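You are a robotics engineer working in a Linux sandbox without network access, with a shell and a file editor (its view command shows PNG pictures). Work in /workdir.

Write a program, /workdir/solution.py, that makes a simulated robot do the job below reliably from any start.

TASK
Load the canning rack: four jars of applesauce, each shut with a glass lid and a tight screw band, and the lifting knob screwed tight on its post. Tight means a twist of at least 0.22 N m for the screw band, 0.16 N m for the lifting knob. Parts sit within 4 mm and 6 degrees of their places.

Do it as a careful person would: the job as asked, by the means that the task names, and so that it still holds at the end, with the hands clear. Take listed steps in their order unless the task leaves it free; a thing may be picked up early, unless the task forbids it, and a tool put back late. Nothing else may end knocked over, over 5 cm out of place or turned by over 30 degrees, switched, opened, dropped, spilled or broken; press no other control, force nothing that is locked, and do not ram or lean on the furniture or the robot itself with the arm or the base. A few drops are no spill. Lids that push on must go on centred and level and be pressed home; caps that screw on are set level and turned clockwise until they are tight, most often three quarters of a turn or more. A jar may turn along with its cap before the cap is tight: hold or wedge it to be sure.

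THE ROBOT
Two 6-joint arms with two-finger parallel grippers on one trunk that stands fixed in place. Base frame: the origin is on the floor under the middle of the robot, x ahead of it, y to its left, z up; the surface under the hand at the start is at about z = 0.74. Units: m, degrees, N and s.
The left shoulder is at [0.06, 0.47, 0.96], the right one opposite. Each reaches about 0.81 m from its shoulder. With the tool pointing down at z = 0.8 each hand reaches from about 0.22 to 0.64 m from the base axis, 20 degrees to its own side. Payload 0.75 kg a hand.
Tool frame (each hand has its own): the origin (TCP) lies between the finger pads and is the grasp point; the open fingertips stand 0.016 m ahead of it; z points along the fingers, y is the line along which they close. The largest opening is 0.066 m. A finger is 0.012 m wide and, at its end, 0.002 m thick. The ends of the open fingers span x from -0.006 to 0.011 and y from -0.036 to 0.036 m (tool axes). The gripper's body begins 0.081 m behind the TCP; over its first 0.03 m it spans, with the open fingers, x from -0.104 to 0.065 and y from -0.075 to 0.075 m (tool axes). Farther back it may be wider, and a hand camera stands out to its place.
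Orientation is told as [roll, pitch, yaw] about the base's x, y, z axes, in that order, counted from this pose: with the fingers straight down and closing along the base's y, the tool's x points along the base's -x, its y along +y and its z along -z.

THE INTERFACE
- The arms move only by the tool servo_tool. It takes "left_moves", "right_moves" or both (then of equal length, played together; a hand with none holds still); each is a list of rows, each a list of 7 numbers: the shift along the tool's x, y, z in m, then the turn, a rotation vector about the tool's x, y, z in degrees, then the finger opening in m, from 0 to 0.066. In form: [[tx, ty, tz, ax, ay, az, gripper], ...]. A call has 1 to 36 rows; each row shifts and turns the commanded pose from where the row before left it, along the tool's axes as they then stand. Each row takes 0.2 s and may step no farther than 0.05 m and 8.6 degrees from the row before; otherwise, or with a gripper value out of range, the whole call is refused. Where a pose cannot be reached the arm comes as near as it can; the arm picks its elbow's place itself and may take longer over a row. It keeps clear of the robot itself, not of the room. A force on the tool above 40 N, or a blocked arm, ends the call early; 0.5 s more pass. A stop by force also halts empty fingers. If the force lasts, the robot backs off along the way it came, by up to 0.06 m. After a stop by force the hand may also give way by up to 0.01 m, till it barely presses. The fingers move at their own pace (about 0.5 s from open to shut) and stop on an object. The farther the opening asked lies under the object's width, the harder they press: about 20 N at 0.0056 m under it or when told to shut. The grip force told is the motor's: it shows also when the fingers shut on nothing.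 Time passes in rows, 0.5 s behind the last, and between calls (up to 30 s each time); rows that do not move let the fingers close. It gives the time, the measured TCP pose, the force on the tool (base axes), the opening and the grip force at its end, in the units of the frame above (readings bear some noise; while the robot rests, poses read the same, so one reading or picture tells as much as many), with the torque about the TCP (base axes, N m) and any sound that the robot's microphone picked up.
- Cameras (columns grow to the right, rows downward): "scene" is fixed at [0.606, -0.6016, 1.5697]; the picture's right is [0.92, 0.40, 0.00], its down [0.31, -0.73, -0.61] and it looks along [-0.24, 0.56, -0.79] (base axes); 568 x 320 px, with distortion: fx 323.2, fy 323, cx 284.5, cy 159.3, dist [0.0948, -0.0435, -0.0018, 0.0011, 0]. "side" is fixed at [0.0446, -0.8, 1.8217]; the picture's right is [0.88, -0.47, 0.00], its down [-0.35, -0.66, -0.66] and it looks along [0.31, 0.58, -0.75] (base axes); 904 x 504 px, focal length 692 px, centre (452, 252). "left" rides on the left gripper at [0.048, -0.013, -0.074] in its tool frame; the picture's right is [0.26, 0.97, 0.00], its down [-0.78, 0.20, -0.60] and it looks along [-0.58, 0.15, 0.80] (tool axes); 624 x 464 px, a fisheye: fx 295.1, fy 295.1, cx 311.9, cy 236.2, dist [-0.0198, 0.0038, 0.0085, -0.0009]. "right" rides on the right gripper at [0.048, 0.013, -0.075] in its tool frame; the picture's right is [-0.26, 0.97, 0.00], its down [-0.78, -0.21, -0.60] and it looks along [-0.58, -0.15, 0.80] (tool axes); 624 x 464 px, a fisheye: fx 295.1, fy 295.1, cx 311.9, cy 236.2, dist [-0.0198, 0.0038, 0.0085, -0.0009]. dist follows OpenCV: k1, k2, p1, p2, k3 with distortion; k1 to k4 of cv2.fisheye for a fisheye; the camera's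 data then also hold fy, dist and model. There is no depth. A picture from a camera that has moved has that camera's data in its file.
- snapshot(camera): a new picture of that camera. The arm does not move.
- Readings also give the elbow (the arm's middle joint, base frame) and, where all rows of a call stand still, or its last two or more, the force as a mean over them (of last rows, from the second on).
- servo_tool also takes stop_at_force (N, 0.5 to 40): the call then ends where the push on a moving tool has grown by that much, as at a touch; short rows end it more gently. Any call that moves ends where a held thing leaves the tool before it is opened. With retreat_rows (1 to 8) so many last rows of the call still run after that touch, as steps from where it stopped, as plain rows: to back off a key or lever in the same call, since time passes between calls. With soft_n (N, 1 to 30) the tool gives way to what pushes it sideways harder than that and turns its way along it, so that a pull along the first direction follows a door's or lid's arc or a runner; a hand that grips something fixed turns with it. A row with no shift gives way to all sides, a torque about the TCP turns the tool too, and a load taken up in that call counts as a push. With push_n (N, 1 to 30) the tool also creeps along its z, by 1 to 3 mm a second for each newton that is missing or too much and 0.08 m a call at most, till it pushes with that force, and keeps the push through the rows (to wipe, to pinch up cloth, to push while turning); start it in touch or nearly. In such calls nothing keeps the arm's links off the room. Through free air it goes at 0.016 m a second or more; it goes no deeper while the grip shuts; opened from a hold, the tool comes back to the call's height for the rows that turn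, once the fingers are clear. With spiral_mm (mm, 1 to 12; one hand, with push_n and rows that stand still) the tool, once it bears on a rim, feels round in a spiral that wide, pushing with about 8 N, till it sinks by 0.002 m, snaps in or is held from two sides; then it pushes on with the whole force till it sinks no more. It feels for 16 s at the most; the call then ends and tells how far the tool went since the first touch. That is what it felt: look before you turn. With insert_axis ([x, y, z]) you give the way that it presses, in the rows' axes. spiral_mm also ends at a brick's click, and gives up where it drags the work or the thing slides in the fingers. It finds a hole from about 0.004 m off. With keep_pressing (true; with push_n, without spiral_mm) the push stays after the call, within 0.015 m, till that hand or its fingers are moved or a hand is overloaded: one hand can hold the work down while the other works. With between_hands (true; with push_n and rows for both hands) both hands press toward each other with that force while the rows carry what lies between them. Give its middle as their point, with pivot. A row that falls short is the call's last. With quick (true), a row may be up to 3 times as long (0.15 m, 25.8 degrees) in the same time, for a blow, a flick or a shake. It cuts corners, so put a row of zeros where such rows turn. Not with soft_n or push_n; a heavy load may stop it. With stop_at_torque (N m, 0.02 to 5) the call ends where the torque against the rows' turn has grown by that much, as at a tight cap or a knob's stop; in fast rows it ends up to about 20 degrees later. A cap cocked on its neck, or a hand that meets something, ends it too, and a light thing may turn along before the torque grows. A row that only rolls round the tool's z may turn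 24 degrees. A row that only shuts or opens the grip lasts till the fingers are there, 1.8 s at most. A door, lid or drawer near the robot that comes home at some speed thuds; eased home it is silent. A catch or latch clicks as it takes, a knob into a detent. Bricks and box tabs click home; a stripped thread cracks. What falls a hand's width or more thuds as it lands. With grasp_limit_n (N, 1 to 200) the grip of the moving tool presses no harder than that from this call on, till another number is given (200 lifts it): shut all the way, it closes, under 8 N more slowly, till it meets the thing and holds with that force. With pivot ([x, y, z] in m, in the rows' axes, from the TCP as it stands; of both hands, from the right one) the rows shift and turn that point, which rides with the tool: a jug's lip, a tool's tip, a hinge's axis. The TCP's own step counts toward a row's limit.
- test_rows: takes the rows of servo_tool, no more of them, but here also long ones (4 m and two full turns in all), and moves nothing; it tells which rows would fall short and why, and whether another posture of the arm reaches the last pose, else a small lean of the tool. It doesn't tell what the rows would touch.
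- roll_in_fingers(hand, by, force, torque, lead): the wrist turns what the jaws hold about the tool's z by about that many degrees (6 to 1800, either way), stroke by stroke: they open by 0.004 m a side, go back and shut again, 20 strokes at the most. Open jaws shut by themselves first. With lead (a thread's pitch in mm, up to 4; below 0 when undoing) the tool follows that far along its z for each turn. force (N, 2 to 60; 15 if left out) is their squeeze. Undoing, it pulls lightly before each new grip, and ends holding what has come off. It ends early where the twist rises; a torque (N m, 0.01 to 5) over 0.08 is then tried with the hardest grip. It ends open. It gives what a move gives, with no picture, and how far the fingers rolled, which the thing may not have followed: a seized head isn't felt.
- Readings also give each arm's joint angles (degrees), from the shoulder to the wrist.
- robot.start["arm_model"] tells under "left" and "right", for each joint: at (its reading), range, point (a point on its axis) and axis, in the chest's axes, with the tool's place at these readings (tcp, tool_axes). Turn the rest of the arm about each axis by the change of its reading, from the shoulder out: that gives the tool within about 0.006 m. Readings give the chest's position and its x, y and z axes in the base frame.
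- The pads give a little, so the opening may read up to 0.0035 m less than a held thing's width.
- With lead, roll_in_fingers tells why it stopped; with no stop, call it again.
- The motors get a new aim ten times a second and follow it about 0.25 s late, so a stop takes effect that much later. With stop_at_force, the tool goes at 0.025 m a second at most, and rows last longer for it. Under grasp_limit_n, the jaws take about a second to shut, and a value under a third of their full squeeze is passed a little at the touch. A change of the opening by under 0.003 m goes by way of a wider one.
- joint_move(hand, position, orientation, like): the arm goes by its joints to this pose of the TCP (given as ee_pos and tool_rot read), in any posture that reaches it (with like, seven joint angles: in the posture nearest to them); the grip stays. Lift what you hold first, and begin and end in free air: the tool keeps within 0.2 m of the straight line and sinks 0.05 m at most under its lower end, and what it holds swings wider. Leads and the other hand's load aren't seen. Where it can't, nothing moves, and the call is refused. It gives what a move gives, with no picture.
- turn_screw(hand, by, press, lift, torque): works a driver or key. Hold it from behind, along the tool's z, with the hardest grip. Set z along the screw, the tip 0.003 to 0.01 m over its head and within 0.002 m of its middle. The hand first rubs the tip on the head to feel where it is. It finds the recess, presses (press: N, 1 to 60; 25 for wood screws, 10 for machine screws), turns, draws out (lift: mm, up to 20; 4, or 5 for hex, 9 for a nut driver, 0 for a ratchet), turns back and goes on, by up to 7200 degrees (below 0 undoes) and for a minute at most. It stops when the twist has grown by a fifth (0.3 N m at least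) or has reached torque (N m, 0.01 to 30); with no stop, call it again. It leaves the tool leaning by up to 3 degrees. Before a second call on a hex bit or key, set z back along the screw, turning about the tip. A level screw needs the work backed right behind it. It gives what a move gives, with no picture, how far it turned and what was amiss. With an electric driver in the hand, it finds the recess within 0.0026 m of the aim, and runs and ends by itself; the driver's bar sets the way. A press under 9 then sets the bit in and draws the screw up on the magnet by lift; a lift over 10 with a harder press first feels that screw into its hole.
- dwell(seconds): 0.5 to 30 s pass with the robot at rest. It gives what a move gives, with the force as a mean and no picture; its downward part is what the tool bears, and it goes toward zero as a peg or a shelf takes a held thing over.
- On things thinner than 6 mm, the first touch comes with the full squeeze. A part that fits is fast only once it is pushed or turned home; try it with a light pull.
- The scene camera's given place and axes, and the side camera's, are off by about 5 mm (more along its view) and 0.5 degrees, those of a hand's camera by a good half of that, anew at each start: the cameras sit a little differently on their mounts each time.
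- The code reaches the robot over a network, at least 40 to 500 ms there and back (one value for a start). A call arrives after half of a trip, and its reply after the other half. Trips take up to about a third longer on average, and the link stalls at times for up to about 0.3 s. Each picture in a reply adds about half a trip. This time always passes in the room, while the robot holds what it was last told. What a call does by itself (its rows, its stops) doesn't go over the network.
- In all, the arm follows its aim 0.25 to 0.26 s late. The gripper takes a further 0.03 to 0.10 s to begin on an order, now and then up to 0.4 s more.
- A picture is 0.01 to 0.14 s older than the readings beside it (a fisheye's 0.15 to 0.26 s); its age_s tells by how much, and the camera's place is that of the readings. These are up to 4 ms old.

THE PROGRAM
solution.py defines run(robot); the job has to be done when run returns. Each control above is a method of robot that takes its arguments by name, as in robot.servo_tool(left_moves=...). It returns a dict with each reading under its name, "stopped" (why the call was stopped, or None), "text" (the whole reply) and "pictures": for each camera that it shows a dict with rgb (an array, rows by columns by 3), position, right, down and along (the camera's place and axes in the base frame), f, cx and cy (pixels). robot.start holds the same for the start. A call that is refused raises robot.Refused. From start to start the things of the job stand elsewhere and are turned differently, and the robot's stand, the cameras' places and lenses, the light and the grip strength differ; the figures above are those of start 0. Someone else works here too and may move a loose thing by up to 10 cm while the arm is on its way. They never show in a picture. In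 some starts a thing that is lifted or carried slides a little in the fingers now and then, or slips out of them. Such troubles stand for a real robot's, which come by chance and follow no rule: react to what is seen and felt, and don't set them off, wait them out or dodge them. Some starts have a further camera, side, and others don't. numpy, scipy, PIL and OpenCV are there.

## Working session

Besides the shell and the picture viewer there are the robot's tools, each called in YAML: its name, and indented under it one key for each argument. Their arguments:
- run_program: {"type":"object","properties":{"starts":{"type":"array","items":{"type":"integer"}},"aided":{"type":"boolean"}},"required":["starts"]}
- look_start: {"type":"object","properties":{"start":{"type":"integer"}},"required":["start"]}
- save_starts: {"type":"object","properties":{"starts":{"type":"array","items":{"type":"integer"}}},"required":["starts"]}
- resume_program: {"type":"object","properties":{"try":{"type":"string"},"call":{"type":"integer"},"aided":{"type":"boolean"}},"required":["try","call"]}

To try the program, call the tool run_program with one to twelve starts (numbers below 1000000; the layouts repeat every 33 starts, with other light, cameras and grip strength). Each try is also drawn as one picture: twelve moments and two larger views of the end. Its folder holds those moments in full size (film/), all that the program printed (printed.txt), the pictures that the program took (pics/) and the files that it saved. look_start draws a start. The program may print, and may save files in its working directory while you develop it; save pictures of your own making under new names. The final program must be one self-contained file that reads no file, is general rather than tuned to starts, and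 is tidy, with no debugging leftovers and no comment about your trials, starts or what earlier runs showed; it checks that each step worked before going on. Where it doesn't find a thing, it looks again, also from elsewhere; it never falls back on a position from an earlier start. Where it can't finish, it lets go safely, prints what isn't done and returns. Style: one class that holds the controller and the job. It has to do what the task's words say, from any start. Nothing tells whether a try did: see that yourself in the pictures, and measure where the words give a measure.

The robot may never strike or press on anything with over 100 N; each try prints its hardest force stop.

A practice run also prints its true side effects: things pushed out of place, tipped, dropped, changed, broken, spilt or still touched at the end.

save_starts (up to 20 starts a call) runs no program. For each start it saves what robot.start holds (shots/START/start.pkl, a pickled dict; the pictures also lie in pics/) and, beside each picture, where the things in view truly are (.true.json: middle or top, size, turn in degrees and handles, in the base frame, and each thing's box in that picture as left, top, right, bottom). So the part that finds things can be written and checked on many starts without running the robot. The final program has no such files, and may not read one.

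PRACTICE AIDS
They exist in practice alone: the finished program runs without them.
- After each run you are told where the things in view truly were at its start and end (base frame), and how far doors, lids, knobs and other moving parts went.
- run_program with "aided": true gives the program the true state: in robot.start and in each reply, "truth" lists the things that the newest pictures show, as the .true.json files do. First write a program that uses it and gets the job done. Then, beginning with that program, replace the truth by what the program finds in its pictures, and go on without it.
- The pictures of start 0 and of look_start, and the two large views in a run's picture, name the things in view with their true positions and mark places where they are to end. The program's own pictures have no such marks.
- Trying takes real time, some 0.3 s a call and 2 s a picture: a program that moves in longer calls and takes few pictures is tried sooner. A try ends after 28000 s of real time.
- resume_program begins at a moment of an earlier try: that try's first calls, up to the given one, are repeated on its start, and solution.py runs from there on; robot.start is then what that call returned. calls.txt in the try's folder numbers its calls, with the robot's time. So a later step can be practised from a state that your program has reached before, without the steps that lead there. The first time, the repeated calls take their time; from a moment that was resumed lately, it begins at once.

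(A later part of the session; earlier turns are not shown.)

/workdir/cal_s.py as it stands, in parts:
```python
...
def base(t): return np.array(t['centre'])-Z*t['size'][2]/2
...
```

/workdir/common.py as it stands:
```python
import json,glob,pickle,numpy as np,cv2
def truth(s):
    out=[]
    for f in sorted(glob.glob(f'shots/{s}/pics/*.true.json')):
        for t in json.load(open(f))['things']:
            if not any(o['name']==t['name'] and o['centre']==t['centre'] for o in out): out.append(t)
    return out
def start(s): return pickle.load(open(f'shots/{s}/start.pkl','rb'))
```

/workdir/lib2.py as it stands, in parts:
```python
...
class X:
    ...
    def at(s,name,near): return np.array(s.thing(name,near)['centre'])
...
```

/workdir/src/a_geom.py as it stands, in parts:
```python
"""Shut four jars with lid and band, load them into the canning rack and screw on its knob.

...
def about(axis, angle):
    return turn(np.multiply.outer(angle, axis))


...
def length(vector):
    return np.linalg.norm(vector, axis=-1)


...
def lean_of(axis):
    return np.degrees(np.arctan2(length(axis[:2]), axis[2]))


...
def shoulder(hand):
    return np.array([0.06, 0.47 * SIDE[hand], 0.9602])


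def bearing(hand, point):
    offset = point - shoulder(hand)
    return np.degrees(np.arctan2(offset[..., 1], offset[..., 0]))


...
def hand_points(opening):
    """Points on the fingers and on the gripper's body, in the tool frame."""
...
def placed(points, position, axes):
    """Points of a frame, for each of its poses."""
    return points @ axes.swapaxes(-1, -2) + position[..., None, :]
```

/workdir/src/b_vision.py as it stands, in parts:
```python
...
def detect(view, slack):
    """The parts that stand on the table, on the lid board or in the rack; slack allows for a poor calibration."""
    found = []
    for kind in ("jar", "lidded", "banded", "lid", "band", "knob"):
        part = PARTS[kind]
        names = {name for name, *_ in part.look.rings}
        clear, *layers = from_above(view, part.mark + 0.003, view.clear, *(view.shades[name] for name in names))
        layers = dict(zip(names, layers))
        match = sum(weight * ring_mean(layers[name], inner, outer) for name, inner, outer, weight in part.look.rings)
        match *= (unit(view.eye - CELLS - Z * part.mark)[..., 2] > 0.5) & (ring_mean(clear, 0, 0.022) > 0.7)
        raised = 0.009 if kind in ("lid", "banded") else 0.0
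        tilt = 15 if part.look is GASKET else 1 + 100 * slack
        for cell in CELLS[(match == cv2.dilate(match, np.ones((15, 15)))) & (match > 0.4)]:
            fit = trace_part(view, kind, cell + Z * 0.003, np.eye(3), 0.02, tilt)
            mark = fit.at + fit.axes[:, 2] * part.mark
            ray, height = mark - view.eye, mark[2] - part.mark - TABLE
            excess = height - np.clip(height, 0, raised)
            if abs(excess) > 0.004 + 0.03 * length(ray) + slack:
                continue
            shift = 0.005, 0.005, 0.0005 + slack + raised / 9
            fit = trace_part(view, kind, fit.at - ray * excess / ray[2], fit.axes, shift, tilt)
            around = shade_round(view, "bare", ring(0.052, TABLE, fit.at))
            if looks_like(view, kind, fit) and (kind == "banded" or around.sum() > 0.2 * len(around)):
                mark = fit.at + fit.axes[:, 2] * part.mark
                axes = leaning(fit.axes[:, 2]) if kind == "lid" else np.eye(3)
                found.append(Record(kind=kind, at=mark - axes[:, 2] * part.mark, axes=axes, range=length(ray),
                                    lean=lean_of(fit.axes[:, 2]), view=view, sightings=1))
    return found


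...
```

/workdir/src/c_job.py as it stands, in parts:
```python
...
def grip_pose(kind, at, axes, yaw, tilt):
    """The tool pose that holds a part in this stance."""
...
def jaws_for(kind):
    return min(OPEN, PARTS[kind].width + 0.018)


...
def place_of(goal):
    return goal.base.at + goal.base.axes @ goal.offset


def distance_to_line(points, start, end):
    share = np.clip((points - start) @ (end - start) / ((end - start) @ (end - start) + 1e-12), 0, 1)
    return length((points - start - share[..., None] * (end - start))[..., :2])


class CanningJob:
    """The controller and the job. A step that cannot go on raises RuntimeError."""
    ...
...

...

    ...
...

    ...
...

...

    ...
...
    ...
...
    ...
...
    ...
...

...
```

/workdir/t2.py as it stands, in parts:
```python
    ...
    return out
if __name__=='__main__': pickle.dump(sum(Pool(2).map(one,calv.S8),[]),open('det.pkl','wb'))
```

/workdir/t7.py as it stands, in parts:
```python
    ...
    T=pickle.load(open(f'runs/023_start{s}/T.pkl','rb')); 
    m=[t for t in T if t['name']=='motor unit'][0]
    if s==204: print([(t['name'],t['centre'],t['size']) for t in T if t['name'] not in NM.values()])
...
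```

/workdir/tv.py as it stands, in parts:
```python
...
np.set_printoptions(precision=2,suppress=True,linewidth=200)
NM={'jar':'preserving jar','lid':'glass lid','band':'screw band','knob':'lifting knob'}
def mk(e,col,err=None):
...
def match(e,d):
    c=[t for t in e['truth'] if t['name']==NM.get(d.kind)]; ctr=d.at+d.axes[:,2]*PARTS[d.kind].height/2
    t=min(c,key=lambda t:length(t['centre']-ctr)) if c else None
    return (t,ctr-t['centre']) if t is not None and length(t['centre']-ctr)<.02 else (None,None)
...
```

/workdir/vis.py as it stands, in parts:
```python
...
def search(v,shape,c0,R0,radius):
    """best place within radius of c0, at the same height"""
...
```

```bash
        self.ground = np.zeros(CELLS.shape[:2], bool)
        self.calibrated = self.knob_on = self.knob_tight = False
        self.chance = np.random.default_rng(0)

    # Moving an arm

    def joints(self, hand):
        axes = Rotation.from_euler("xyz", self.reading[hand + "_tool_rot"], degrees=True).as_matrix() @ DOWN
        bend = 1 if self.reading[hand + "_joint angles"][5] > 0 else -1
        return inverse(hand, np.array(self.reading[hand + "_ee_pos"]), axes, bend)

    def pose(self, hand):
        return true_pose(hand, self.joints(hand), self.arms[hand].error)

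    def posture(self, hand, position, axes, bend=None):
        """The joint readings at which the tool truly has this pose."""
        error = self.arms[hand].error
        q = inverse(hand, position - error[6:9] / 1000, axes, bend or np.sign(self.joints(hand)[4]))
        return q - joint_error(q, error)

    def resync(self, hand, q=None):
        """Take the command to lie in the middle of the friction band round a posture."""
        arm = self.arms[hand]
        arm.bias, arm.play = np.zeros(6), np.zeros(6)
        arm.command = self.command_for(hand, self.joints(hand) if q is None else q, 0)

    def command_for(self, hand, q, play):
        middle, half = friction_band(q)
        position, axes = forward(hand, q - middle + play * half)
        bias = self.arms[hand].bias
        return position - bias[:3], turn(-bias[3:]) @ axes

    def rows_to(self, hand, position, axes):
        arm = self.arms[hand]
        (start, posed), arm.command = arm.command, (position, axes)
        twist = turn_of(posed.T @ axes)
        count = int(max(length(position - start) / 0.049, length(twist) / 8.5)) + 1
        return [[*(position - start) / count @ posed @ turn(twist * i / count), *twist / count, arm.opening]
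                for i in range(count)]

    def send(self, hand, rows, **limits):
        """Play rows; tells whether a rising twist has ended them."""
        for first in range(0, len(rows), 36):
            moves = {hand + "_moves": np.array(rows[first:first + 36], float).tolist()}
            self.reading = self.robot.servo_tool(**moves, **limits)
            stopped = self.reading["stopped"]
            if stopped:
                self.resync(hand)
                if "torque" in stopped and "stop_at_torque" in limits:
                    return True
                raise RuntimeError(stopped)
        return False

    def follow(self, hand, postures, learn=0.0):
        """Lead the joints through their friction along some postures, and learn a share of the final miss."""
        arm, last, rows = self.arms[hand], self.joints(hand), []
        arm.parked = False
        for q in postures:
            arm.play, last = np.clip(arm.play + (q - last) / 0.06, -1, 1), q
            rows += self.rows_to(hand, *self.command_for(hand, q, arm.play))
        rows += [[0] * 6 + [arm.opening]] * 2 + self.rows_to(hand, *self.command_for(hand, last, 0))
        self.send(hand, rows)
        (position, axes), (goal, posed) = forward(hand, self.joints(hand)), forward(hand, last)
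        limit = np.repeat([0.02, 3.5], 3)
        arm.bias = np.clip(arm.bias + learn * np.append(position - goal, turn_of(axes @ posed.T)), -limit, limit)

    def move(self, hand, position, axes, step=0.02):
        """Go in a straight line, and ease into its end."""
        start, posed = self.pose(hand)
        twist = turn_of(posed.T @ axes)
        count = int(max(length(position - start) / step, length(twist) / 6)) + 1
        shares = np.append(np.arange(1, count), [count - 0.4, count - 0.12, count])[:, None] / count
        self.follow(hand, self.posture(hand, start + shares * (position - start), posed @ turn(shares * twist)))

    def settle(self, hand, position, axes, tolerance, back=0.012 * Z):
        """Come to a pose from the same side, again and again, until the hand rests close enough to it."""
        q = self.posture(hand, position, axes)
        away = self.posture(hand, position + back, axes) - q
        away = np.where(away < -0.05, -1, 1) * np.maximum(abs(away), [0.5, 0.8, 0.8, 1, 1, 1])
        for learn in (0.9, 0.7, 0.6, 0.5, 0.5, 0.5):
            self.follow(hand, q + np.outer([1, 1, 0.7, 0.4, 0.15, 0], away), learn)
            miss = self.pose(hand)[0] - position
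            if length(np.cross(miss, unit(back))) < tolerance and length(miss) < 0.003:
                return

    def lower(self, hand, position, axes):
        """Go down to a pose, with a light push if the hand sticks; tells how far above it the hand rests."""
        self.move(hand, position, axes, 0.006)
        short = self.pose(hand)[0][2] - position[2]
        if short > 0.0015:
            self.move(hand, position - Z * min(short, 0.004), axes, 0.006)
        return self.pose(hand)[0][2] - position[2]

    def roll(self, hand, angle, step=24, **limits):
        """Turn the wrist, clockwise from above; tells whether a rising twist has stopped it."""
        arm, count = self.arms[hand], int(abs(angle) / step) + 1
        arm.command = arm.command[0], arm.command[1] @ about(Z, angle)
        return self.send(hand, [[0, 0, 0, 0, 0, angle / count, arm.opening]] * count, **limits)

    def set_jaws(self, hand, opening, force=200):
        self.arms[hand].opening = opening
        self.send(hand, [[0] * 6 + [opening]] * 2, grasp_limit_n=force)

    def width(self, hand):
        return self.reading[hand + "_grip_width"]

    def grip(self, hand, kind):
        self.set_jaws(hand, 0, 20 if kind == "lid" else 200)
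        if abs(self.width(hand) - PARTS[kind].width) > 0.0035:
            raise RuntimeError(f"the {hand} hand has missed the {kind}")

    def swing(self, hand, position, axes, bend):
        """Go by the joints, in free air; only so can the wrist bend the other way."""
        q = self.posture(hand, position, axes, bend)
        self.resync(hand, q)
        position, axes = self.arms[hand].command
        self.reading = self.robot.joint_move(
            hand=hand, position=position.tolist(), like=[-SIDE[hand] * q[0], q[1], 0, q[2], 0, q[4], 0],
            orientation=Rotation.from_matrix(axes @ DOWN).as_euler("xyz", degrees=True).tolist())
        if self.reading["stopped"]:
            self.resync(hand)
            raise RuntimeError(self.reading["stopped"])

    # Keeping clear

    def gap(self, points, without=()):
        """How far each set of points stays from the things on the table."""
        solids = [(*thing.at[:2], PARTS[thing.kind].radius, envelope(thing)[:, 2].max())
                  for thing in self.things if not any(thing is other for other in without)]
        if self.rack and not any(self.rack is other for other in without):
            solids += [(*self.rack.at[:2], RACK_RADIUS, TABLE + WELL_RIM), (*self.rack.at[:2], 0.012, TABLE + POST_TOP)]
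        corners = points.reshape(-1, 3).min(0), points.reshape(-1, 3).max(0)
        gaps = np.full(points.shape[:-2], 0.05)
        for x, y, radius, top in solids + self.obstacles:
            if length(np.clip([x, y, top], *corners)[:2] - (x, y)) < radius + 0.05 and corners[0][2] < top + 0.05:
                beside = np.hypot(points[..., 0] - x, points[..., 1] - y) - radius
                gaps = np.minimum(gaps, np.maximum(beside, points[..., 2] - top).min(-1))
        return gaps

    def is_clear(self, hand, position, axes):
        """Whether the hand and its load are well clear of everything in all these poses."""
        arm = self.arms[hand]
        points = hand_points(arm.opening or self.width(hand))
        points = placed(np.vstack([points, envelope(arm.held)]) if arm.held else points, position, axes)
        return points[..., 2].min() > TABLE + 0.022 and self.gap(points).min() > (0.013 if arm.held else 0.018)

    def route(self, hand, position, axes):
        """Postures that go up, across and down, as low as is clear; a jar rather goes round things than over."""
        arm, ends = self.arms[hand], (self.pose(hand), (position, axes))

        def raised(end, height):
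            point = np.append(end[0][:2], max(height, end[0][2]))
            return self.posture(hand, point, within_reach(hand, point, end[1]))

        low = min(end[0][2] for end in ends)
        aside = unit(np.cross(Z, position - ends[0][0]))
        bulges = (0, 0.04, -0.04, 0.08, -0.08) if arm.held and arm.held.kind in JARS else (0,)
        for level, bulge in product(np.arange(low, max(low + 0.01, 1.05), 0.012), bulges):
            first, last = (raised(end, level) for end in ends)
            middle, posed = true_pose(hand, (first + last) / 2, arm.error)
            via = middle + bulge * aside
            if bulge and on_map(ring_mean(np.float32(self.ground), 0, 0.05), via[None]) < 0.6:
                continue
            sweep = length(position - ends[0][0]) / (0.028 if arm.held else 0.04), abs(last - first).max() / 7
            share = np.linspace(0, 1, int(max(sweep) + 30 * abs(bulge)) + 3)[:, None]
            curve = self.posture(hand, via, within_reach(hand, via, posed)) - (first + last) / 2
            across = first + share * (last - first) + 4 * share * (1 - share) * curve
            if self.is_clear(hand, *true_pose(hand, across, arm.error)):
                break
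        up, down = ([raised(end, height) for height in np.arange(end[0][2], level, 0.02)] for end in ends)
        return [*up[1:], *across, *down[::-1]]

    def travel(self, hand, position, axes):
        self.follow(hand, self.route(hand, position, axes))

    def park(self, hand):
        if not self.arms[hand].parked:
            position = PARK * [1, SIDE[hand], 1]
            axes = pointing(bearing(hand, position))
            if self.joints(hand)[4] > 0:
                self.travel(hand, position, axes)
            self.swing(hand, position, axes, 1)
            self.arms[hand].parked = True

    def use(self, hand):
        """Make room for one hand by parking the other."""
        self.park("left" if hand == "right" else "right")

    # Seeing

    def snapshot(self, hand):
        rgb = self.robot.snapshot(camera=hand)["pictures"][hand]["rgb"]
        return Record(hand=hand, rgb=rgb, q=self.joints(hand), opening=self.width(hand))

    def close_view(self, shot):
        """A picture as a view in the tool frame."""
        arm = self.arms[shot.hand]
        view = Record(**vars(shot), **vars(arm.camera), shades=shades(shot.rgb, arm.table))
        rows, columns = np.indices(shot.rgb.shape[:2])
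        view.clear = np.float32(np.hypot(columns - view.centre[0], rows - view.centre[1]) < 1.03 * view.focal[0])
        view.clear[:3] = view.clear[-3:] = view.clear[:, :3] = view.clear[:, -3:] = 0
        return view

    def view_of(self, shot):
        """A picture as a view in the base frame, less the fingers and what they hold, which is measured anew."""
        arm, view = self.arms[shot.hand], self.close_view(shot)
        hide_fingers(view, shot.opening)
        if arm.held:
            fit = trace_part(view, arm.held.kind, arm.held.at, arm.held.axes, (0.003, 0.0007, 0.003), 4, (16, 10))
            if fit.score > 0.5:
                arm.held.at, arm.held.axes = fit.at, fit.axes
            hide(view, envelope(arm.held, 0.002))
        position, axes = true_pose(shot.hand, shot.q, arm.error)
        axes = axes @ turn([*arm.error[9:], 0])
        view.tool, view.eye, view.axes = (position, axes), position + axes @ view.eye, axes @ view.axes
        return view

    def note(self, view):
        """Bring the table's map and the list of things up to date."""
        bare = cv2.erode(view.shades["bare"], np.ones((3, 3))) * view.clear
        self.ground |= from_above(view, 0, bare)[0] > 0.9
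        for thing in self.things:
            part = PARTS[thing.kind]
            shown = shade_round(view, "bare", placed(ring(0.83 * part.radius, part.mark), thing.at, thing.axes))
            if shown.sum() > 60 and length(thing.at - view.eye) < 0.4:
                self.forget(thing)
        for found in detect(view, 0):
            same = [thing for thing in self.things if length((thing.at - found.at)[:2]) < 0.025
                    and (thing.kind == found.kind or {thing.kind, found.kind} <= set(JARS))]
            if not same:
                self.things.append(found)
                continue
            thing = same[0]
            found.sightings += thing.sightings
            if thing.kind == "shut" and found.kind == "banded":
                found.kind = "shut"
            if found.range < max(0.22, thing.range) or length((thing.at - found.at)[:2]) > 0.01:
                vars(thing).update(vars(found))
            thing.sightings, thing.view = found.sightings, view

    def forget(self, thing):
        self.things = [other for other in self.things if other is not thing]

    def known(self, *kinds):
        return [thing for thing in self.things if thing.kind in kinds and (thing.sightings > 1 or thing.range < 0.22)]

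    def look(self, hand):
        view = self.view_of(self.snapshot(hand))
        self.note(view)
        return view

    def look_at(self, hand, point, axes, offset):
        """Look with the point at this place in the tool frame, or from as much higher as is clear."""
        for extra in range(0, 60, 3):
            posed = tipped(hand, point, axes, extra)
            position = point - posed @ offset
            while not self.is_clear(hand, position, posed):
                position = position + Z * 0.006
            if inverse(hand, position, posed)[2] > 22:
                break
        self.travel(hand, position, posed)
        return self.look(hand)

    def inspect(self, hand, thing, axes, offset):
        """Measure a thing from close by. If it is not seen from further back either, it is forgotten."""
        kind = thing.kind
        for back in (0, 0.03, 0.06):
            view = self.look_at(hand, top_of(thing), axes, offset + Z * back)
            if not any(thing is other for other in self.things):
                break
            if thing.view is view and thing.kind != kind:
                raise RuntimeError(f"the {kind} has turned out to be a {thing.kind} one")
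            if thing.view is view:
                return
        self.forget(thing)
        raise RuntimeError(f"the {kind} is not where it was")

    def trace_rack(self, view):
        """Measure the rack in a view; tells whether it has stayed near its place."""
        for thing in self.known(*JARS, "knob"):
            hide(view, envelope(thing, 0.002))
        fit = trace([view], RACK_SHAPE, self.rack.at, self.rack.axes, (0.004, 0.004, 0.0007), 0.1, 4,
                    reaches=(14, 9, 5, 3, 3))
        if fit.score > 0.45 and fit.seen > 0.15:
            self.shift_rack(fit.at, fit.axes)
        return fit.score > 0.45 or fit.seen < 0.15

    def shift_rack(self, at, axes):
        """Give the rack a new pose, and with it all that it bears."""
        at, axes = np.append(at[:2], TABLE), about(Z, np.degrees(np.arctan2(axes[1, 0], axes[0, 0])))
        for thing in filter(self.in_rack, self.things):
            thing.at = at + axes @ self.rack.axes.T @ (thing.at - self.rack.at)
        self.rack.at, self.rack.axes = at, axes

    def inspect_rack(self, hand):
        self.use(hand)
        axes = pointing(bearing(hand, self.rack.at))
        if not self.trace_rack(self.look_at(hand, self.rack.at, axes, np.array([0, 0, 0.16]))):
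            self.survey()
            raise RuntimeError("the rack is not where it was")

    def survey(self):
        """Look over the whole table with both hands, each time from slightly different places."""
        shots = []
        for hand in sorted(SIDE, key=lambda hand: SIDE[hand] * self.pose(hand)[0][1]):
            self.use(hand)
            for *position, tilt, outward in VIEWPOINTS:
                position = np.multiply(position, [1, SIDE[hand], 1])
                position[:2] += self.calibrated * self.chance.uniform(-0.03, 0.03, 2)
                self.travel(hand, position, pointing(bearing(hand, position) + SIDE[hand] * outward, tilt))
                shots.append(self.snapshot(hand))
        if not self.calibrated:
            self.learn_arms(shots)
        views = [self.view_of(shot) for shot in shots]
        fit = find_rack(views)
        if fit.score < 0.45:
            raise RuntimeError("the rack is not found")
        self.rack = self.rack or Record(kind="rack", at=fit.at, axes=fit.axes)
        quarters = round(turn_of(fit.axes.T @ self.rack.axes)[2] / 90)
        self.shift_rack(fit.at, fit.axes @ about(Z, 90 * quarters))
        for view in views:
            self.note(view)
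        self.things = [thing for thing in self.known(*PARTS)
                       if self.in_rack(thing) or any(thing.view is view for view in views)]
        table = np.zeros(self.ground.shape, np.uint8)
        wide = np.argwhere(ring_mean(np.float32(self.ground), 0, 0.012) > 0.99)
        cv2.fillPoly(table, [cv2.convexHull(wide[:, ::-1].astype(np.int32))], 1)
        self.obstacles = find_obstacles(views, (table > 0) & ~self.footprints(0.02))

    def learn_arms(self, shots):
        """Learn from the first pictures how each camera sees the table, where it sits, and its arm's errors."""
        for hand, arm in self.arms.items():
            own = [shot for shot in shots if shot.hand == hand]
            arm.table = table_colour([shot.rgb for shot in own])
            fits = [trace([self.close_view(shot)], finger_outlines(shot.opening), np.zeros(3), np.eye(3),
                          (0.01, 0.01, 0.006), 0.005, reaches=(16, 10, 6, 4, 3, 3)) for shot in own]
            arm.camera.eye = arm.camera.eye - np.median([fit.at for fit in fits], 0)
        for slack in (0.02, 0.008):
            sightings = [found for shot in shots for found in detect(self.view_of(shot), slack)]
            if len(sightings) < 10:
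                raise RuntimeError("too little is seen on the table")
            for hand, error in calibrate(sightings).items():
                self.arms[hand].error = error
        self.calibrated = True

    # Planning

    def in_rack(self, thing):
        return length((thing.at - self.rack.at)[:2]) < RACK_RADIUS

    def footprints(self, margin):
        discs = [disc(thing.at, PARTS[thing.kind].radius + margin) for thing in self.things]
        return np.any([disc(self.rack.at, RACK_RADIUS + margin), *discs], 0)

    def table_room(self):
        """A map of how far each cell lies from the table's edges and from all that is not to be moved."""
        free = cv2.morphologyEx(np.uint8(self.ground | self.footprints(0.006)), cv2.MORPH_CLOSE, np.ones((7, 7)))
        for x, y, radius, _ in self.obstacles:
            free[disc([x, y, 0], radius)] = 0
        return cv2.distanceTransform(free, cv2.DIST_L2, 5) * CELL

    def spots(self, thing, movable=()):
        """Places on the table where a thing could stand, and a cost for how cramped each one is."""
        cells = CELLS[::5, ::5].reshape(-1, 3)
        room = np.minimum(on_map(self.table_room(), cells), self.gap(cells[:, None], [thing, *movable]))
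        room -= PARTS[thing.kind].radius
        return cells[room > 0.008], 200 * np.clip(0.022 - room[room > 0.008], 0, 1)

    def stance_costs(self, hand, kind, at, axes, without):
        """The cost of each stance for holding a part here; infinite where it is out of reach or not clear."""
        position, tool = grip_pose(kind, at, axes, bearing(hand, at) + YAWS, TILTS)
        usable = reachable(inverse(hand, position, tool)) & reachable(inverse(hand, position + Z * 0.03, tool))
        costs = np.full(YAWS.shape, np.inf)
        if usable.any():
            points = hand_points(jaws_for(kind))
            body, points = points[:, 2] < -0.03, placed(points, position[usable], tool[usable])
            floor = TABLE + 0.004 * (1 - on_map(self.ground, points))
            sunk = np.clip(floor - points[..., 2], 0, 1).max(1)
            gap = np.minimum(self.gap(points, without), points[:, body, 2].min(1) - TABLE)
            cost = TILTS[usable] / 12 + (YAWS[usable] / 50) ** 2 + np.clip((0.014 - gap) / 0.005, 0, 9) ** 2 + sunk * 700
            costs[usable] = np.where(gap > 0.001, cost, np.inf)
        return costs

    def plan(self, thing, goals, upright=False):
        """The cheapest way for one hand to take a thing to one of these goals with an unchanged tilt, if any."""
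        best = None
        for hand in SIDE:
            taking = self.stance_costs(hand, thing.kind, thing.at, thing.axes, [thing])
            taking += self.chance.uniform(0, 0.3, taking.shape) + np.where(upright & (TILTS > 0), np.inf, 0)
            for goal in goals if np.isfinite(taking).any() else ():
                without = [thing, goal.base] if goal.base.kind in JARS or thing.kind == "knob" else [thing]
                putting = self.stance_costs(hand, thing.kind, place_of(goal), np.eye(3), without)
                costs = taking.min(1) + putting.min(1) + goal.cost
                row = costs.argmin()
                if costs[row] < (best.cost if best else np.inf):
                    best = Record(thing=thing, goal=goal, hand=hand, cost=costs[row], tilt=TILTS[row, 0],
                                  take=YAWS[row, taking[row].argmin()], put=YAWS[row, putting[row].argmin()])
        return best

    def plan_for_any(self, things, goals, upright=False):
        """The cheapest plan for any of these things; failing that, the first leg of a way by another place."""
        plans = [plan for plan in (self.plan(thing, goals, upright) for thing in things) if plan]
        if plans:
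            return min(plans, key=lambda plan: plan.cost)
        for thing in things:
            cells, costs = self.spots(thing)
            costs = costs + 10 * (length(cells - thing.at) + length(cells - place_of(goals[0])))
            for cell in cells[np.argsort(costs)][:300:2]:
                plan = self.plan(thing, [on_table(cell)])
                if plan and self.plan_from(thing, cell, goals[:3], upright):
                    return plan
        raise RuntimeError(f"no hand can take a {things[0].kind} to its place")

    def plan_from(self, thing, at, goals, upright):
        """The plan that a thing would have if it stood elsewhere."""
        pose, (thing.at, thing.axes) = (thing.at, thing.axes), (at, np.eye(3))
        plan = self.plan(thing, goals, upright)
        thing.at, thing.axes = pose
        return plan

    def can_screw_at(self, at, without):
        """Whether the right hand can turn a band on a jar here, and the left hand can come to hold the jar."""
        position, tool = grip_pose("shut", at, np.eye(3), np.arange(0, 360, 15), np.zeros(24))
        return (length((at - shoulder("right"))[:2]) < UPRIGHT_REACH + 0.008 and length(at - shoulder("left")) < 0.77
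                and length((at - self.rack.at)[:2]) > RACK_RADIUS
                and self.gap(placed(hand_points(OPEN), position, tool), without).min() > 0.005)

    def rack_goal(self):
        """The nearest place for the rack at which a hand can reach its post from straight above."""
        reach = min(length((self.rack.at - shoulder(hand))[:2]) for hand in SIDE)
        if reach < UPRIGHT_REACH + 0.008:
            return self.rack.at
        goals = np.vstack([ring(UPRIGHT_REACH - 0.005, TABLE, shoulder(hand), count=360) for hand in SIDE])
        ways = self.rack.at + np.linspace(0.2, 1, 9)[:, None, None] * (goals - self.rack.at)
        lack = np.clip(RACK_RADIUS + 0.005 - on_map(self.table_room(), ways).min(0), 0, 1)
        return goals[np.argmin(length(goals - self.rack.at) + 20 * lack)]

    # Handling

    def approach(self, hand, thing, kind, yaw, tilt):
        """Bring the open hand just above a thing; returns the pose in which to hold it as this kind of part."""
        self.use(hand)
        self.set_jaws(hand, jaws_for(kind))
        yaw = yaw + bearing(hand, thing.at)
        self.inspect(hand, thing, thing.axes @ pointing(yaw, tilt), AHEAD)
        part = PARTS[kind]
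        above = Z * (part.height - part.hold + part.depth + 0.006)
        position, axes = grip_pose(kind, thing.at, thing.axes, yaw, tilt)
        self.travel(hand, position + above + Z * 0.012, axes)
        for _ in range(3):
            self.settle(hand, position + above, axes, 0.001)
            self.look(hand)
            if not any(thing is other for other in self.things):
                raise RuntimeError(f"the {kind} has been moved")
            aimed, (position, axes) = position, grip_pose(kind, thing.at, thing.axes, yaw, tilt)
            if length((position - aimed)[:2]) < 0.0015:
                break
        return position, axes

    def take_hold(self, hand, kind, position, axes):
        if self.lower(hand, position, axes) > 0.005:
            raise RuntimeError(f"the fingers do not get down beside the {kind}")
        self.grip(hand, kind)

    def take_along(self, hand, thing):
        """Count a thing as part of the hand."""
        position, axes = self.pose(hand)
        self.forget(thing)
        self.arms[hand].held = Record(kind=thing.kind, at=(thing.at - position) @ axes * [1, 0, 1],
                                      axes=axes.T @ thing.axes)

    def let_go(self, hand):
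        """Open the hand and draw it up; returns the thing that it held, as it then stands."""
        arm, (position, axes) = self.arms[hand], self.pose(hand)
        held, arm.held = arm.held, None
        self.set_jaws(hand, jaws_for(held.kind) if held else OPEN)
        self.move(hand, position + Z * 0.035, within_reach(hand, position + Z * 0.035, axes), 0.01)
        if held:
            return Record(kind=held.kind, at=position + axes @ held.at, axes=np.eye(3), range=0.2, sightings=2,
                          view=None)

    def put_down(self, hand, goal, yaw, tilt):
        """Measure the goal and the held part together, and lower the one into the other."""
        held, base = self.arms[hand].held, goal.base
        axes = pointing(yaw + bearing(hand, place_of(goal)), tilt)
        for _ in range(3):
            if base.kind in JARS:
                self.inspect(hand, base, axes, BESIDE)
            else:
                offset = BESIDE + Z * PARTS[held.kind].hold * 0.5
                view = self.look_at(hand, place_of(goal) + Z * goal.sink, axes, offset)
                if base is self.rack and not self.trace_rack(view):
                    raise RuntimeError("the rack has been moved")
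                if base is not self.rack and self.gap(base.at[None]) < PARTS[held.kind].radius:
                    raise RuntimeError("the place is taken")
            posed = leaning(axes @ held.axes[:, 2]).T @ axes if tilt else axes
            position = place_of(goal) - posed @ held.at
            above = position + Z * (goal.sink + 0.006)
            self.travel(hand, above + Z * 0.012, posed)
            self.settle(hand, above, posed, 0.003 if base.kind == "table" else 0.0007)
            if self.lower(hand, position - Z * 0.001, posed) < (0.009 if held.kind == "lid" else 0.004 + goal.sink / 5):
                return
            self.move(hand, above, posed)
        raise RuntimeError(f"the {held.kind} does not go into its place")

    def carry_out(self, plan):
        """Pick a thing up, put it down at its goal and see that it is there."""
        hand, thing, base = plan.hand, plan.thing, plan.goal.base
        if base is self.rack:
            self.inspect_rack(hand)
        self.take_hold(hand, thing.kind, *self.approach(hand, thing, thing.kind, plan.take, plan.tilt))
        self.take_along(hand, thing)
        self.put_down(hand, plan.goal, plan.put, plan.tilt)
        axes, thing = self.pose(hand)[1], self.let_go(hand)
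        if base.kind in JARS:
            thing, base.kind = base, "lidded" if thing.kind == "lid" else "banded"
        else:
            self.things.append(thing)
        if base is self.rack and thing.kind == "knob":
            self.knob_on = True
        else:
            self.inspect(hand, thing, axes, AHEAD)

    def set_aside(self, thing, wanted):
        """Move a thing to a free place outside the wanted ones, away from the rack's way and the right hand's work."""
        cells, costs = self.spots(thing)
        in_way = distance_to_line(cells, self.rack.at, self.rack_goal()) < RACK_RADIUS + 0.045
        in_work = (length((cells - shoulder("right"))[:, :2]) < UPRIGHT_REACH + 0.07) & (cells[:, 1] > -0.2)
        costs = costs + 10 * length(cells - thing.at) + 5 * in_way + 2 * in_work + 100 * wanted(cells)
        order = np.argsort(costs)[:120:2]
        self.carry_out(self.plan_for_any([thing], [on_table(cells[i], costs[i]) for i in order if costs[i] < 100]))

    # Screwing

    def rewind(self, hand, kind, position):
        """Let go of a cap, turn the wrist back and take hold again."""
        self.set_jaws(hand, jaws_for(kind))
        self.roll(hand, -WRIST_RANGE - self.joints(hand)[5])
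        self.move(hand, position, leaning(-self.pose(hand)[1][:, 2]).T @ self.pose(hand)[1])
        self.grip(hand, kind)

    def tighten(self, hand, kind, step, twist, strokes):
        """Turn a cap clockwise, stroke by stroke, until it resists with this twist."""
        position = self.pose(hand)[0]
        for _ in range(strokes):
            self.roll(hand, WRIST_RANGE - self.joints(hand)[5], step, stop_at_torque=0.13)
            while self.joints(hand)[5] < WRIST_RANGE - 5:
                self.roll(hand, 4)
                felt = self.reading[hand + "_wrist_torque"][2]
                if felt > twist:
                    self.roll(hand, -6)
                    return
                if felt < 0.1:
                    self.roll(hand, WRIST_RANGE - self.joints(hand)[5], step, stop_at_torque=0.13)
            self.rewind(hand, kind, position)
        raise RuntimeError("the thread does not get tight")

    def side_pose(self, jar):
        """The lowest clear pose in which the left hand can hold a jar from the side, above where it stands."""
        for height, yaw in product(np.arange(0.08, 0.24, 0.01), (0, -10, 10, -20, 20)):
            position, axes = jar.at + Z * height, pointing(bearing("left", jar.at) + yaw, 90)
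            way = position - np.outer(np.linspace(0, 0.09, 7), axes[:, 2])
            points = placed(hand_points(OPEN), way, axes)
            if points[..., 2].min() > TABLE + 0.025 and self.gap(points, [jar]).min() > 0.015:
                break
        return position, axes

    def screw_band(self, jar):
        """Run a band down on the table, then lift the jar by it and tighten it against the left hand."""
        self.rewind_above("right", "shut", *self.approach("right", jar, "shut", 0, 0))
        position, axes = self.pose("right")
        self.move("right", position - Z * 0.003, axes)
        self.roll("right", 2 * WRIST_RANGE, 20)
        self.rewind("right", "shut", position - Z * 0.003)
        self.roll("right", WRIST_RANGE, 20)

        hold, side = self.side_pose(jar)
        standby = hold - 0.09 * side[:, 2]
        aloft = np.append(standby[:2], 1.0) - 0.04 * side[:, 2]
        self.swing("left", aloft, pointing(bearing("left", aloft), 90), -1)
        self.travel("left", standby, side)
        jar.at, jar.kind = np.append(jar.at[:2], TABLE), "shut"
        self.take_along("right", jar)
        held, (position, axes) = self.arms["right"].held, self.pose("right")
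        try:
            self.move("right", position + Z * (hold[2] - 0.028 - TABLE), axes, 0.012)
            held.kind = "banded"
            self.hold_from_side(side)
            self.tighten("right", "shut", 5, BAND_TWIST, 4)
            held.kind = "shut"
        finally:
            if self.width("right") > 0.05:
                self.set_jaws("left", OPEN)
                self.move("left", self.pose("left")[0] - 0.09 * side[:, 2], side)
        axes = self.pose("right")[1]
        self.lower("right", position - Z * 0.001, leaning(-axes[:, 2]).T @ axes)
        self.things.append(self.let_go("right"))
        self.roll("right", -self.joints("right")[5])
        self.travel("left", aloft, side)

    def rewind_above(self, hand, kind, position, axes):
        """Turn the open hand back to the start of its range, go down and take hold of a cap."""
        self.roll(hand, -WRIST_RANGE - self.joints(hand)[5])
        self.take_hold(hand, kind, position, axes @ about(Z, -WRIST_RANGE - self.posture(hand, position, axes)[5]))

    def hold_from_side(self, side):
        """Find the jar that hangs in the right hand, and grip its body with the left one."""
        held, (position, axes) = self.arms["right"].held, self.pose("right")
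        fit = trace([self.view_of(self.snapshot("left"))], [SHUT_JAR], position + axes @ held.at, axes @ held.axes,
                    (0.004, 0.004, 0.002), 2, pivot=0.07, reaches=(20, 12, 8, 5, 3))
        if fit.score < 0.3:
            raise RuntimeError("the jar has not come up with its band")
        hold = fit.at + 0.028 * fit.axes[:, 2]
        self.settle("left", hold - 0.05 * side[:, 2], side, 0.0012, -0.012 * side[:, 2])
        self.move("left", hold, side, 0.008)
        self.grip("left", "jar")

    def screw_knob(self, hand):
        self.inspect_rack(hand)
        self.set_jaws(hand, jaws_for("knob"))
        position, axes = grip_pose("knob", self.rack.at + Z * 0.108, np.eye(3), bearing(hand, self.rack.at), 0)
        self.travel(hand, position + Z * 0.04, axes)
        self.settle(hand, position + Z * 0.028, axes, 0.0007)
        self.rewind_above(hand, "knob", position, axes)
        self.tighten(hand, "knob", 16, KNOB_TWIST, 12)
        self.knob_tight = True
        self.let_go(hand)
        self.roll(hand, -self.joints(hand)[5])

    # The job

    def shut_next_jar(self, jars):
        """Take the jar that is furthest along one step further."""
        stage = max(JARS.index(jar.kind) for jar in jars)
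        jars = [jar for jar in jars if jar.kind == JARS[stage]]
        ready = [jar for jar in jars if self.can_screw_at(jar.at, [jar])]
        if not ready:
            self.bring_to_work(min(jars, key=lambda jar: length(jar.at - shoulder("right"))))
        elif ready[0].kind == "banded":
            self.screw_band(ready[0])
        else:
            kind, sink = ("lid", 0.0055) if ready[0].kind == "jar" else ("band", 0.013)
            self.carry_out(self.plan_for_any(self.needed(kind), [seat(ready[0], Z * 0.0625, sink)]))

    def bring_to_work(self, jar):
        """Bring a jar to where its band can be screwed on, or clear such a place."""
        others = [thing for thing in self.things if thing is not jar and not self.in_rack(thing)]
        for movable in [[], *([other] for other in others), others]:
            cells, costs = self.spots(jar, movable)
            reach = length((cells - shoulder("right"))[:, :2])
            costs = costs + 20 * length(cells - shoulder("left")) + 40 * np.clip(reach - 0.53, 0, 1)
            order = [i for i in np.argsort(costs) if reach[i] < UPRIGHT_REACH and costs[i] < 19][:30]
            goals = [on_table(cells[i], costs[i]) for i in order if self.can_screw_at(cells[i], [jar, *movable])]
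            if goals and not movable:
                return self.carry_out(self.plan_for_any([jar], goals))
            if goals:
                at = goals[0].base.at
                blocker = min(movable, key=lambda thing: length(thing.at - at))
                return self.set_aside(blocker, lambda cells: length(cells - at) < 0.11)
        raise RuntimeError("there is no room to work")

    def empty_wells(self):
        """The empty wells as goals; those far from the arms are to be filled first."""
        wells = [seat(self.rack, well + Z * PLATE, WELL_RIM - PLATE) for well in WELLS]
        for well in wells:
            well.cost = -150 * min(length(place_of(well) - shoulder(hand)) for hand in SIDE)
        return [well for well in wells if all(length(jar.at - place_of(well)) > 0.02 for jar in self.known(*JARS))]

    def drag_rack(self, goal):
        """Clear the rack's way, then pull it by its post to where the knob can be screwed on."""
        for thing in self.things:
            way = RACK_RADIUS + PARTS[thing.kind].radius + 0.008
            if not self.in_rack(thing) and distance_to_line(thing.at, self.rack.at, goal) < way:
                return self.set_aside(thing, lambda cells: distance_to_line(cells, self.rack.at, goal) < way + 0.012)
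        hand = min(SIDE, key=lambda hand: length(goal - shoulder(hand)))
        self.inspect_rack(hand)
        self.set_jaws(hand, 0.04)
        post = self.rack.at + Z * 0.106
        axes = within_reach(hand, post + Z * 0.04, pointing(bearing(hand, post)))
        self.travel(hand, post + Z * 0.045, axes)
        self.settle(hand, post + Z * 0.035, axes, 0.002)
        self.lower(hand, post, axes)
        self.set_jaws(hand, 0)
        if not 0.004 < self.width(hand) < 0.02:
            raise RuntimeError("the hand has missed the post")
        start = self.pose(hand)[0]
        self.move(hand, post + goal - self.rack.at, axes, 0.008)
        self.shift_rack(self.rack.at + self.pose(hand)[0] - start, self.rack.axes)
        self.set_jaws(hand, 0.04)
        self.move(hand, self.pose(hand)[0] + Z * 0.04, axes)
        self.inspect_rack(hand)

    def needed(self, *kinds):
        """The loose things of these kinds; if none is known, the table is looked over again."""
        things = [thing for thing in self.known(*kinds) if not self.in_rack(thing)]
        if not things:
            self.survey()
            raise RuntimeError(f"no {kinds[0]} was in sight")
        return things

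    def loaded(self):
        return [jar for jar in self.known("shut") if self.rack and self.in_rack(jar)]

    def step(self):
        """Do the next thing that the job needs."""
        if not self.rack:
            return self.survey()
        loose = self.needed(*JARS) if len(self.loaded()) < 4 else []
        shut = [jar for jar in loose if jar.kind == "shut"]
        unshut = [jar for jar in self.known(*JARS) if jar.kind != "shut"]
        plans = [plan for plan in (self.plan(jar, self.empty_wells()) for jar in shut) if plan]
        in_work = [jar for jar in shut if self.can_screw_at(jar.at, [jar])]
        goal = self.rack_goal()
        if plans:
            self.carry_out(min(plans, key=lambda plan: plan.cost))
        elif unshut and in_work:
            self.set_aside(in_work[0], lambda cells: length((cells - shoulder("right"))[:, :2]) < UPRIGHT_REACH + 0.05)
        elif unshut:
            self.shut_next_jar(unshut)
        elif goal is not self.rack.at:
            self.drag_rack(goal)
        elif shut:
            self.carry_out(self.plan_for_any(shut, self.empty_wells()))
        elif not self.knob_on:
            self.carry_out(self.plan_for_any(self.needed("knob"), [seat(self.rack, Z * 0.111, 0.006)], upright=True))
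        else:
            self.screw_knob(min(SIDE, key=lambda hand: length(self.rack.at - shoulder(hand))))

    def recover(self):
        """Set down what the hands still hold, and draw them back."""
        for hand, arm in self.arms.items():
            if arm.held and abs(self.width(hand) - PARTS[arm.held.kind].width) > 0.0035:
                arm.held = None
            if arm.held:
                position, axes = self.pose(hand)
                cells, costs = self.spots(arm.held)
                tilt = lean_of(-axes[:, 2])
                for cell in cells[np.argsort(costs + 20 * length(cells - position))]:
                    stances = self.stance_costs(hand, arm.held.kind, cell, np.eye(3), [])[round(tilt / 5)]
                    if stances.min() < 9:
                        self.put_down(hand, on_table(cell), YAWS[0, stances.argmin()], tilt)
                        break
                self.things.append(self.let_go(hand))
            elif not arm.parked and self.joints(hand)[4] > 0:
                self.let_go(hand)

    def missing(self):
        """What is not done, in words."""
        count = 4 - len(self.loaded())
        return [f"{count} jars are not shut and loaded"] * (count > 0) + ["the knob is not tight"] * (not self.knob_tight)

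    def run(self):
        failures = []
        for _ in range(70):
            if not self.missing() or len(failures) > 14:
                break
            try:
                self.step()
            except (RuntimeError, self.robot.Refused) as trouble:
                failures.append(trouble)
                self.recover()
        for hand in SIDE:
            self.park(hand)
        if self.missing():
            print("Not done:", "; ".join(self.missing()), *(f"({trouble})" for trouble in failures[-1:]))


def run(robot):
    CanningJob(robot).run()
E
python - <<'E'
s=open('/workdir/src/b_vision.py').read()
s=s.replace('''def trace_part(view, kind, at, axes, shift, tilt):''','''def trace_part(view, kind, at, axes, shift, tilt, wide=()):''').replace('''    fits = [trace([view], part.shape, at, axes @ about(Z, angle), shift, tilt, spin, part.mark) for angle in spins]''','''    fits = [trace([view], part.shape, at, axes @ about(Z, angle), shift, tilt, spin, part.mark, (*wide, 8, 5, 3, 3))
            for angle in spins]''')
s=s.replace("pivot=0.0, reaches=(8, 5, 3, 3)):","pivot=0.0, reaches=(6, 4, 3, 3)):").replace('''0.1, 4,
                 reaches=(6, 4, 3, 3))''','''0.1, 4)''')
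open('/workdir/src/b_vision.py','w').write(s)
E
cat src/a_geom.py src/b_vision.py src/c_job.py > sol.py; python -c "import sol"; wc sol.py
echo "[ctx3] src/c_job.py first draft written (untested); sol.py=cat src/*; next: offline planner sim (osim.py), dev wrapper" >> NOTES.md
```

```text
 1329  8217 68335 sol.py
```

```bash
cd /workdir; wc -l src/*; cat > osim.py <<'E'
import sys,time,pickle
exec(''.join(open(f'src/{n}.py').read() for n in('a_geom','b_vision','c_job')))
from common import truth
from multiprocessing import Pool
K={'preserving jar':'jar','glass lid':'lid','screw band':'band','lifting knob':'knob'}
class Sim(CanningJob):
    def __init__(s,n):
        T=truth(n); s.log=[]; s.chance=np.random.default_rng(0); s.knob_on=s.knob_tight=False; s.things=[]; s.leaf=1
        g=lambda nm:([t for t in T if t['name']==nm]+[None])[0]
        r=g('canning rack'); c=np.array(r['centre']); s.rack=Record(kind='rack',at=np.r_[c[:2],TABLE],axes=about(Z,r['yaw'])); s.c=c
        b=g('lid board') or dict(centre=c+[-.02,-.175,0],yaw=90); bc=np.array(b['centre'])
        for t in T:
            if t['name'] in K:
                k=K[t['name']]; ax=about(X,t['tilt']*(1 if t['centre'][1]<bc[1] else -1))
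                s.things.append(Record(kind=k,at=np.array(t['centre'])-ax[:,2]*PARTS[k].height/2,axes=ax,sightings=5,range=.1))
        front=min(c[0]-.235,min(t.at[0] for t in s.things)-.042); left=max(c[1]+.29,max(t.at[1] for t in s.things)+.035)
        L=(CELLS-bc)@about(Z,b['yaw'])
        s.table=(CELLS[...,0]>front)&(CELLS[...,1]<left)&~((abs(L[...,0])<.035)&(abs(L[...,1])<.15))&~((CELLS[...,0]>c[0]+.2)&(abs(CELLS[...,1]-c[1]-.02)<.22))
        gh=g('gear head'); gh=np.array(gh['centre']) if gh else c+[-.08,-.42,0]; m=g('motor unit'); m=np.array(m['centre']) if m else gh+[.11,0,0]
        s.obstacles=[(*gh[:2],.028,.80),(*m[:2],.03,.87),(gh[0]-.043,gh[1]-.083,.03,.78)]
        s.ground=np.zeros_like(s.table); s.upd()
    def upd(s): s.ground=s.ground|(s.table&~s.footprints(.002))
    def survey(s): raise RuntimeError('survey')
    def carry_out(s,p):
        t,g=p.thing,p.goal; at=place_of(g); gs=[]
        for a,ax,y,wo in((t.at,t.axes,p.take,[t]),(at,np.eye(3),p.put,[t,g.base] if g.base.kind in JARS or t.kind=='knob' else [t])):
            P=placed(hand_points(jaws_for(t.kind)),*grip_pose(t.kind,a,ax,bearing(p.hand,a)+y,p.tilt)); gs.append(s.gap(P,wo))
            Q=P[abs(P[:,1]-s.c[1]-.02)<.22]
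            if len(Q): s.leaf=min(s.leaf,((s.c[0]+.2+.75*(Q[:,2]-TABLE)-Q[:,0])*.8).min())
        s.log.append('%s%s%s%d%s'%(t.kind,{'table':'>T','rack':'>R'}.get(g.base.kind,''),p.hand[0].upper(),p.tilt,'!%d'%(min(gs)*1000) if min(gs)<.006 else ''))
        if g.base.kind in JARS: s.forget(t); g.base.kind='lidded' if t.kind=='lid' else 'banded'
        else: t.at=at; t.axes=np.eye(3)
        if t.kind=='knob' and g.base is s.rack: s.knob_on=True
        s.upd()
    def screw_band(s,j):
        p,a=s.side_pose(j); j.kind='shut'; s.log.append('S(%.2f,%.2f,h%d)'%(*j.at[:2],(p[2]-TABLE)*100-2.8))
    def drag_rack(s,goal):
        for t in s.things:
            if not s.in_rack(t) and distance_to_line(t.at,s.rack.at,goal)<RACK_RADIUS+PARTS[t.kind].radius+.008: return CanningJob.drag_rack(s,goal)
        s.log.append('DRAG%.2f'%length(goal-s.rack.at)); s.shift_rack(goal,s.rack.axes); s.upd()
    def screw_knob(s,h): s.knob_tight=True
def one(n):
    s=Sim(n); t=time.time()
    try:
        for i in range(45):
            if not s.missing(): break
            s.step()
        else: s.log.append('LOOP')
    except RuntimeError as e: s.log.append('FAIL '+str(e))
    return n,s.log,s.leaf,time.time()-t
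if __name__=='__main__':
    V='-v' in sys.argv; N=[int(a) for a in sys.argv[1:] if a!='-v']
    for n,log,leaf,t in Pool(2).imap(one,N or range(33)):
        import re
        odd=[l for l in log if '!' in l or l.startswith(('FAIL','LOOP','DRAG')) or re.match('(lid|band|knob|shut)>T',l) or re.search('[LR](40|45|50)',l)]
        print(n,len(log),'leaf%.3f'%leaf,'%ds'%t,' '.join(log if V else odd[:14]),'h',max([int(l[l.index('h')+1:-1]) for l in log if l.startswith('S(')]+[0]))
E
time python osim.py -v 0 1
```

```text
  162 src/a_geom.py
  331 src/b_vision.py
  836 src/c_job.py
 1329 total
0 23 leaf0.091 3s jar>TL0 lidL0 bandR0 S(0.33,0.01,h7) shut>RR35 jar>TL0 lidR0 bandR0 S(0.33,0.01,h7) shut>RL40 jar>TL0 lidR0 bandR0 S(0.33,0.01,h7) shut>RL10 jar>TL5 lidR15 bandR0 S(0.33,0.01,h7) shut>RR10 DRAG0.13 knob>TR0 knob>RL0 h 7
1 22 leaf0.043 3s lidR0 bandR0 S(0.37,-0.01,h9) shut>RL30 jar>TL0 lidR0 bandR0 S(0.35,-0.03,h7) shut>RR30 jar>TL0 lidR0 bandR0 S(0.35,-0.03,h7) shut>RL5 jar>TL30 lidR0 bandR10 S(0.35,-0.03,h7) shut>RR5 knob>TL0 DRAG0.11 knob>RL0 h 9
real	0m4.456s
user	0m6.875s
sys	0m1.291s
```

```bash
cd /workdir; time python osim.py
```

```text
0 23 leaf0.091 3s shut>RL40 DRAG0.13 knob>TR0 h 7
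1 22 leaf0.043 3s knob>TL0 DRAG0.11 h 9
2 22 leaf0.090 4s DRAG0.09 h 7
3 22 leaf0.076 4s DRAG0.04 h 7
4 23 leaf0.047 4s knob>TR0 DRAG0.09 h 7
5 22 leaf0.064 4s DRAG0.02 h 7
6 23 leaf0.068 4s knob>TL0 DRAG0.09 h 7
7 23 leaf0.072 6s shut>RR40 shut>TR0 DRAG0.16 FAIL no hand can take a knob to its place h 7
8 22 leaf0.100 3s bandR5!3 DRAG0.04 h 7
9 22 leaf0.027 4s knob>TL0 DRAG0.09 h 7
10 18 leaf0.079 3s FAIL no hand can take a band to its place h 7
11 22 leaf0.078 4s DRAG0.05 h 7
12 23 leaf0.085 4s DRAG0.08 knob>TR0 h 7
13 22 leaf0.015 4s DRAG0.03 h 7
14 23 leaf0.076 4s DRAG0.08 knob>TL10 h 7
15 23 leaf0.027 4s lidR40 knob>TL0 DRAG0.04 h 7
16 22 leaf0.070 3s DRAG0.07 h 7
17 23 leaf0.079 6s DRAG0.05 knob>TL0 h 7
18 22 leaf0.049 3s DRAG0.04 h 7
19 22 leaf0.038 4s DRAG0.04 h 7
20 22 leaf0.068 4s DRAG0.03 h 7
21 22 leaf0.100 3s shut>RR40 lidR45 DRAG0.13 h 7
22 22 leaf0.063 4s DRAG0.05 h 9
23 22 leaf0.088 4s DRAG0.08 h 7
24 17 leaf0.068 4s FAIL no hand can take a lid to its place h 7
25 22 leaf0.046 3s DRAG0.10 h 7
26 23 leaf0.102 4s DRAG0.11 knob>TR0 h 7
27 21 leaf0.089 2s  h 7
28 22 leaf0.075 4s DRAG0.07 h 9
29 23 leaf0.092 4s DRAG0.08 knob>TL0 h 7
30 22 leaf-0.030 4s DRAG0.03 h 7
31 22 leaf0.059 4s DRAG0.05 h 7
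32 23 leaf0.080 3s shut>RL40 shut>RR50 bandR10!5 bandR50 knob>TL0 DRAG0.15 h 7
real	1m13.724s
user	1m53.842s
sys	0m22.093s
```

```bash
cd /workdir; cat > t8.py <<'E'
from osim import *
for n,k in((7,'knob'),(10,'band'),(24,'lid')):
    s=Sim(n)
    try:
        while s.missing(): s.step()
    except RuntimeError as e: pass
    print(n,' '.join(s.log[-6:]),'rack',s.rack.at.round(3))
    for t in s.known(k):
        print('  ',t.at.round(3),round(lean_of(t.axes[:,2])),[(h,round(length((t.at-shoulder(h))[:2]),3),TILTS[:,0][np.isfinite(s.stance_costs(h,k,t.at,t.axes,[t])).any(1)].tolist()) for h in SIDE],[o[:2] for o in np.round(s.obstacles,3).tolist()][:2])
E
python t8.py
```

```text
7 lidR30 bandR20 S(0.39,-0.05,h7) shut>TR0 DRAG0.16 shut>RR10 rack [ 0.446 -0.071  0.74 ]
   [0.454 0.105 0.74 ] 0 [('left', np.float64(0.537), [0, 5, 10, 15, 20, 25, 30, 35, 40, 45, 50]), ('right', np.float64(0.697), [35, 40, 45])] [[0.498, -0.435], [0.608, -0.435]]
10 lidR0 bandR15 S(0.34,0.01,h7) shut>RL10 jar>TL5 lidR35 rack [0.54  0.099 0.74 ]
   [ 0.636 -0.239  0.74 ] 0 [('left', np.float64(0.913), []), ('right', np.float64(0.621), [])] [[0.448, -0.285], [0.558, -0.285]]
24 jar>TL15 lidR0 bandR0 S(0.29,0.01,h7) shut>RR5 jar>TL0 rack [ 0.467 -0.043  0.74 ]
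   [ 0.589 -0.439  0.74 ] 0 [('left', np.float64(1.052), []), ('right', np.float64(0.53), [])] [[0.398, -0.435], [0.508, -0.43]]
```

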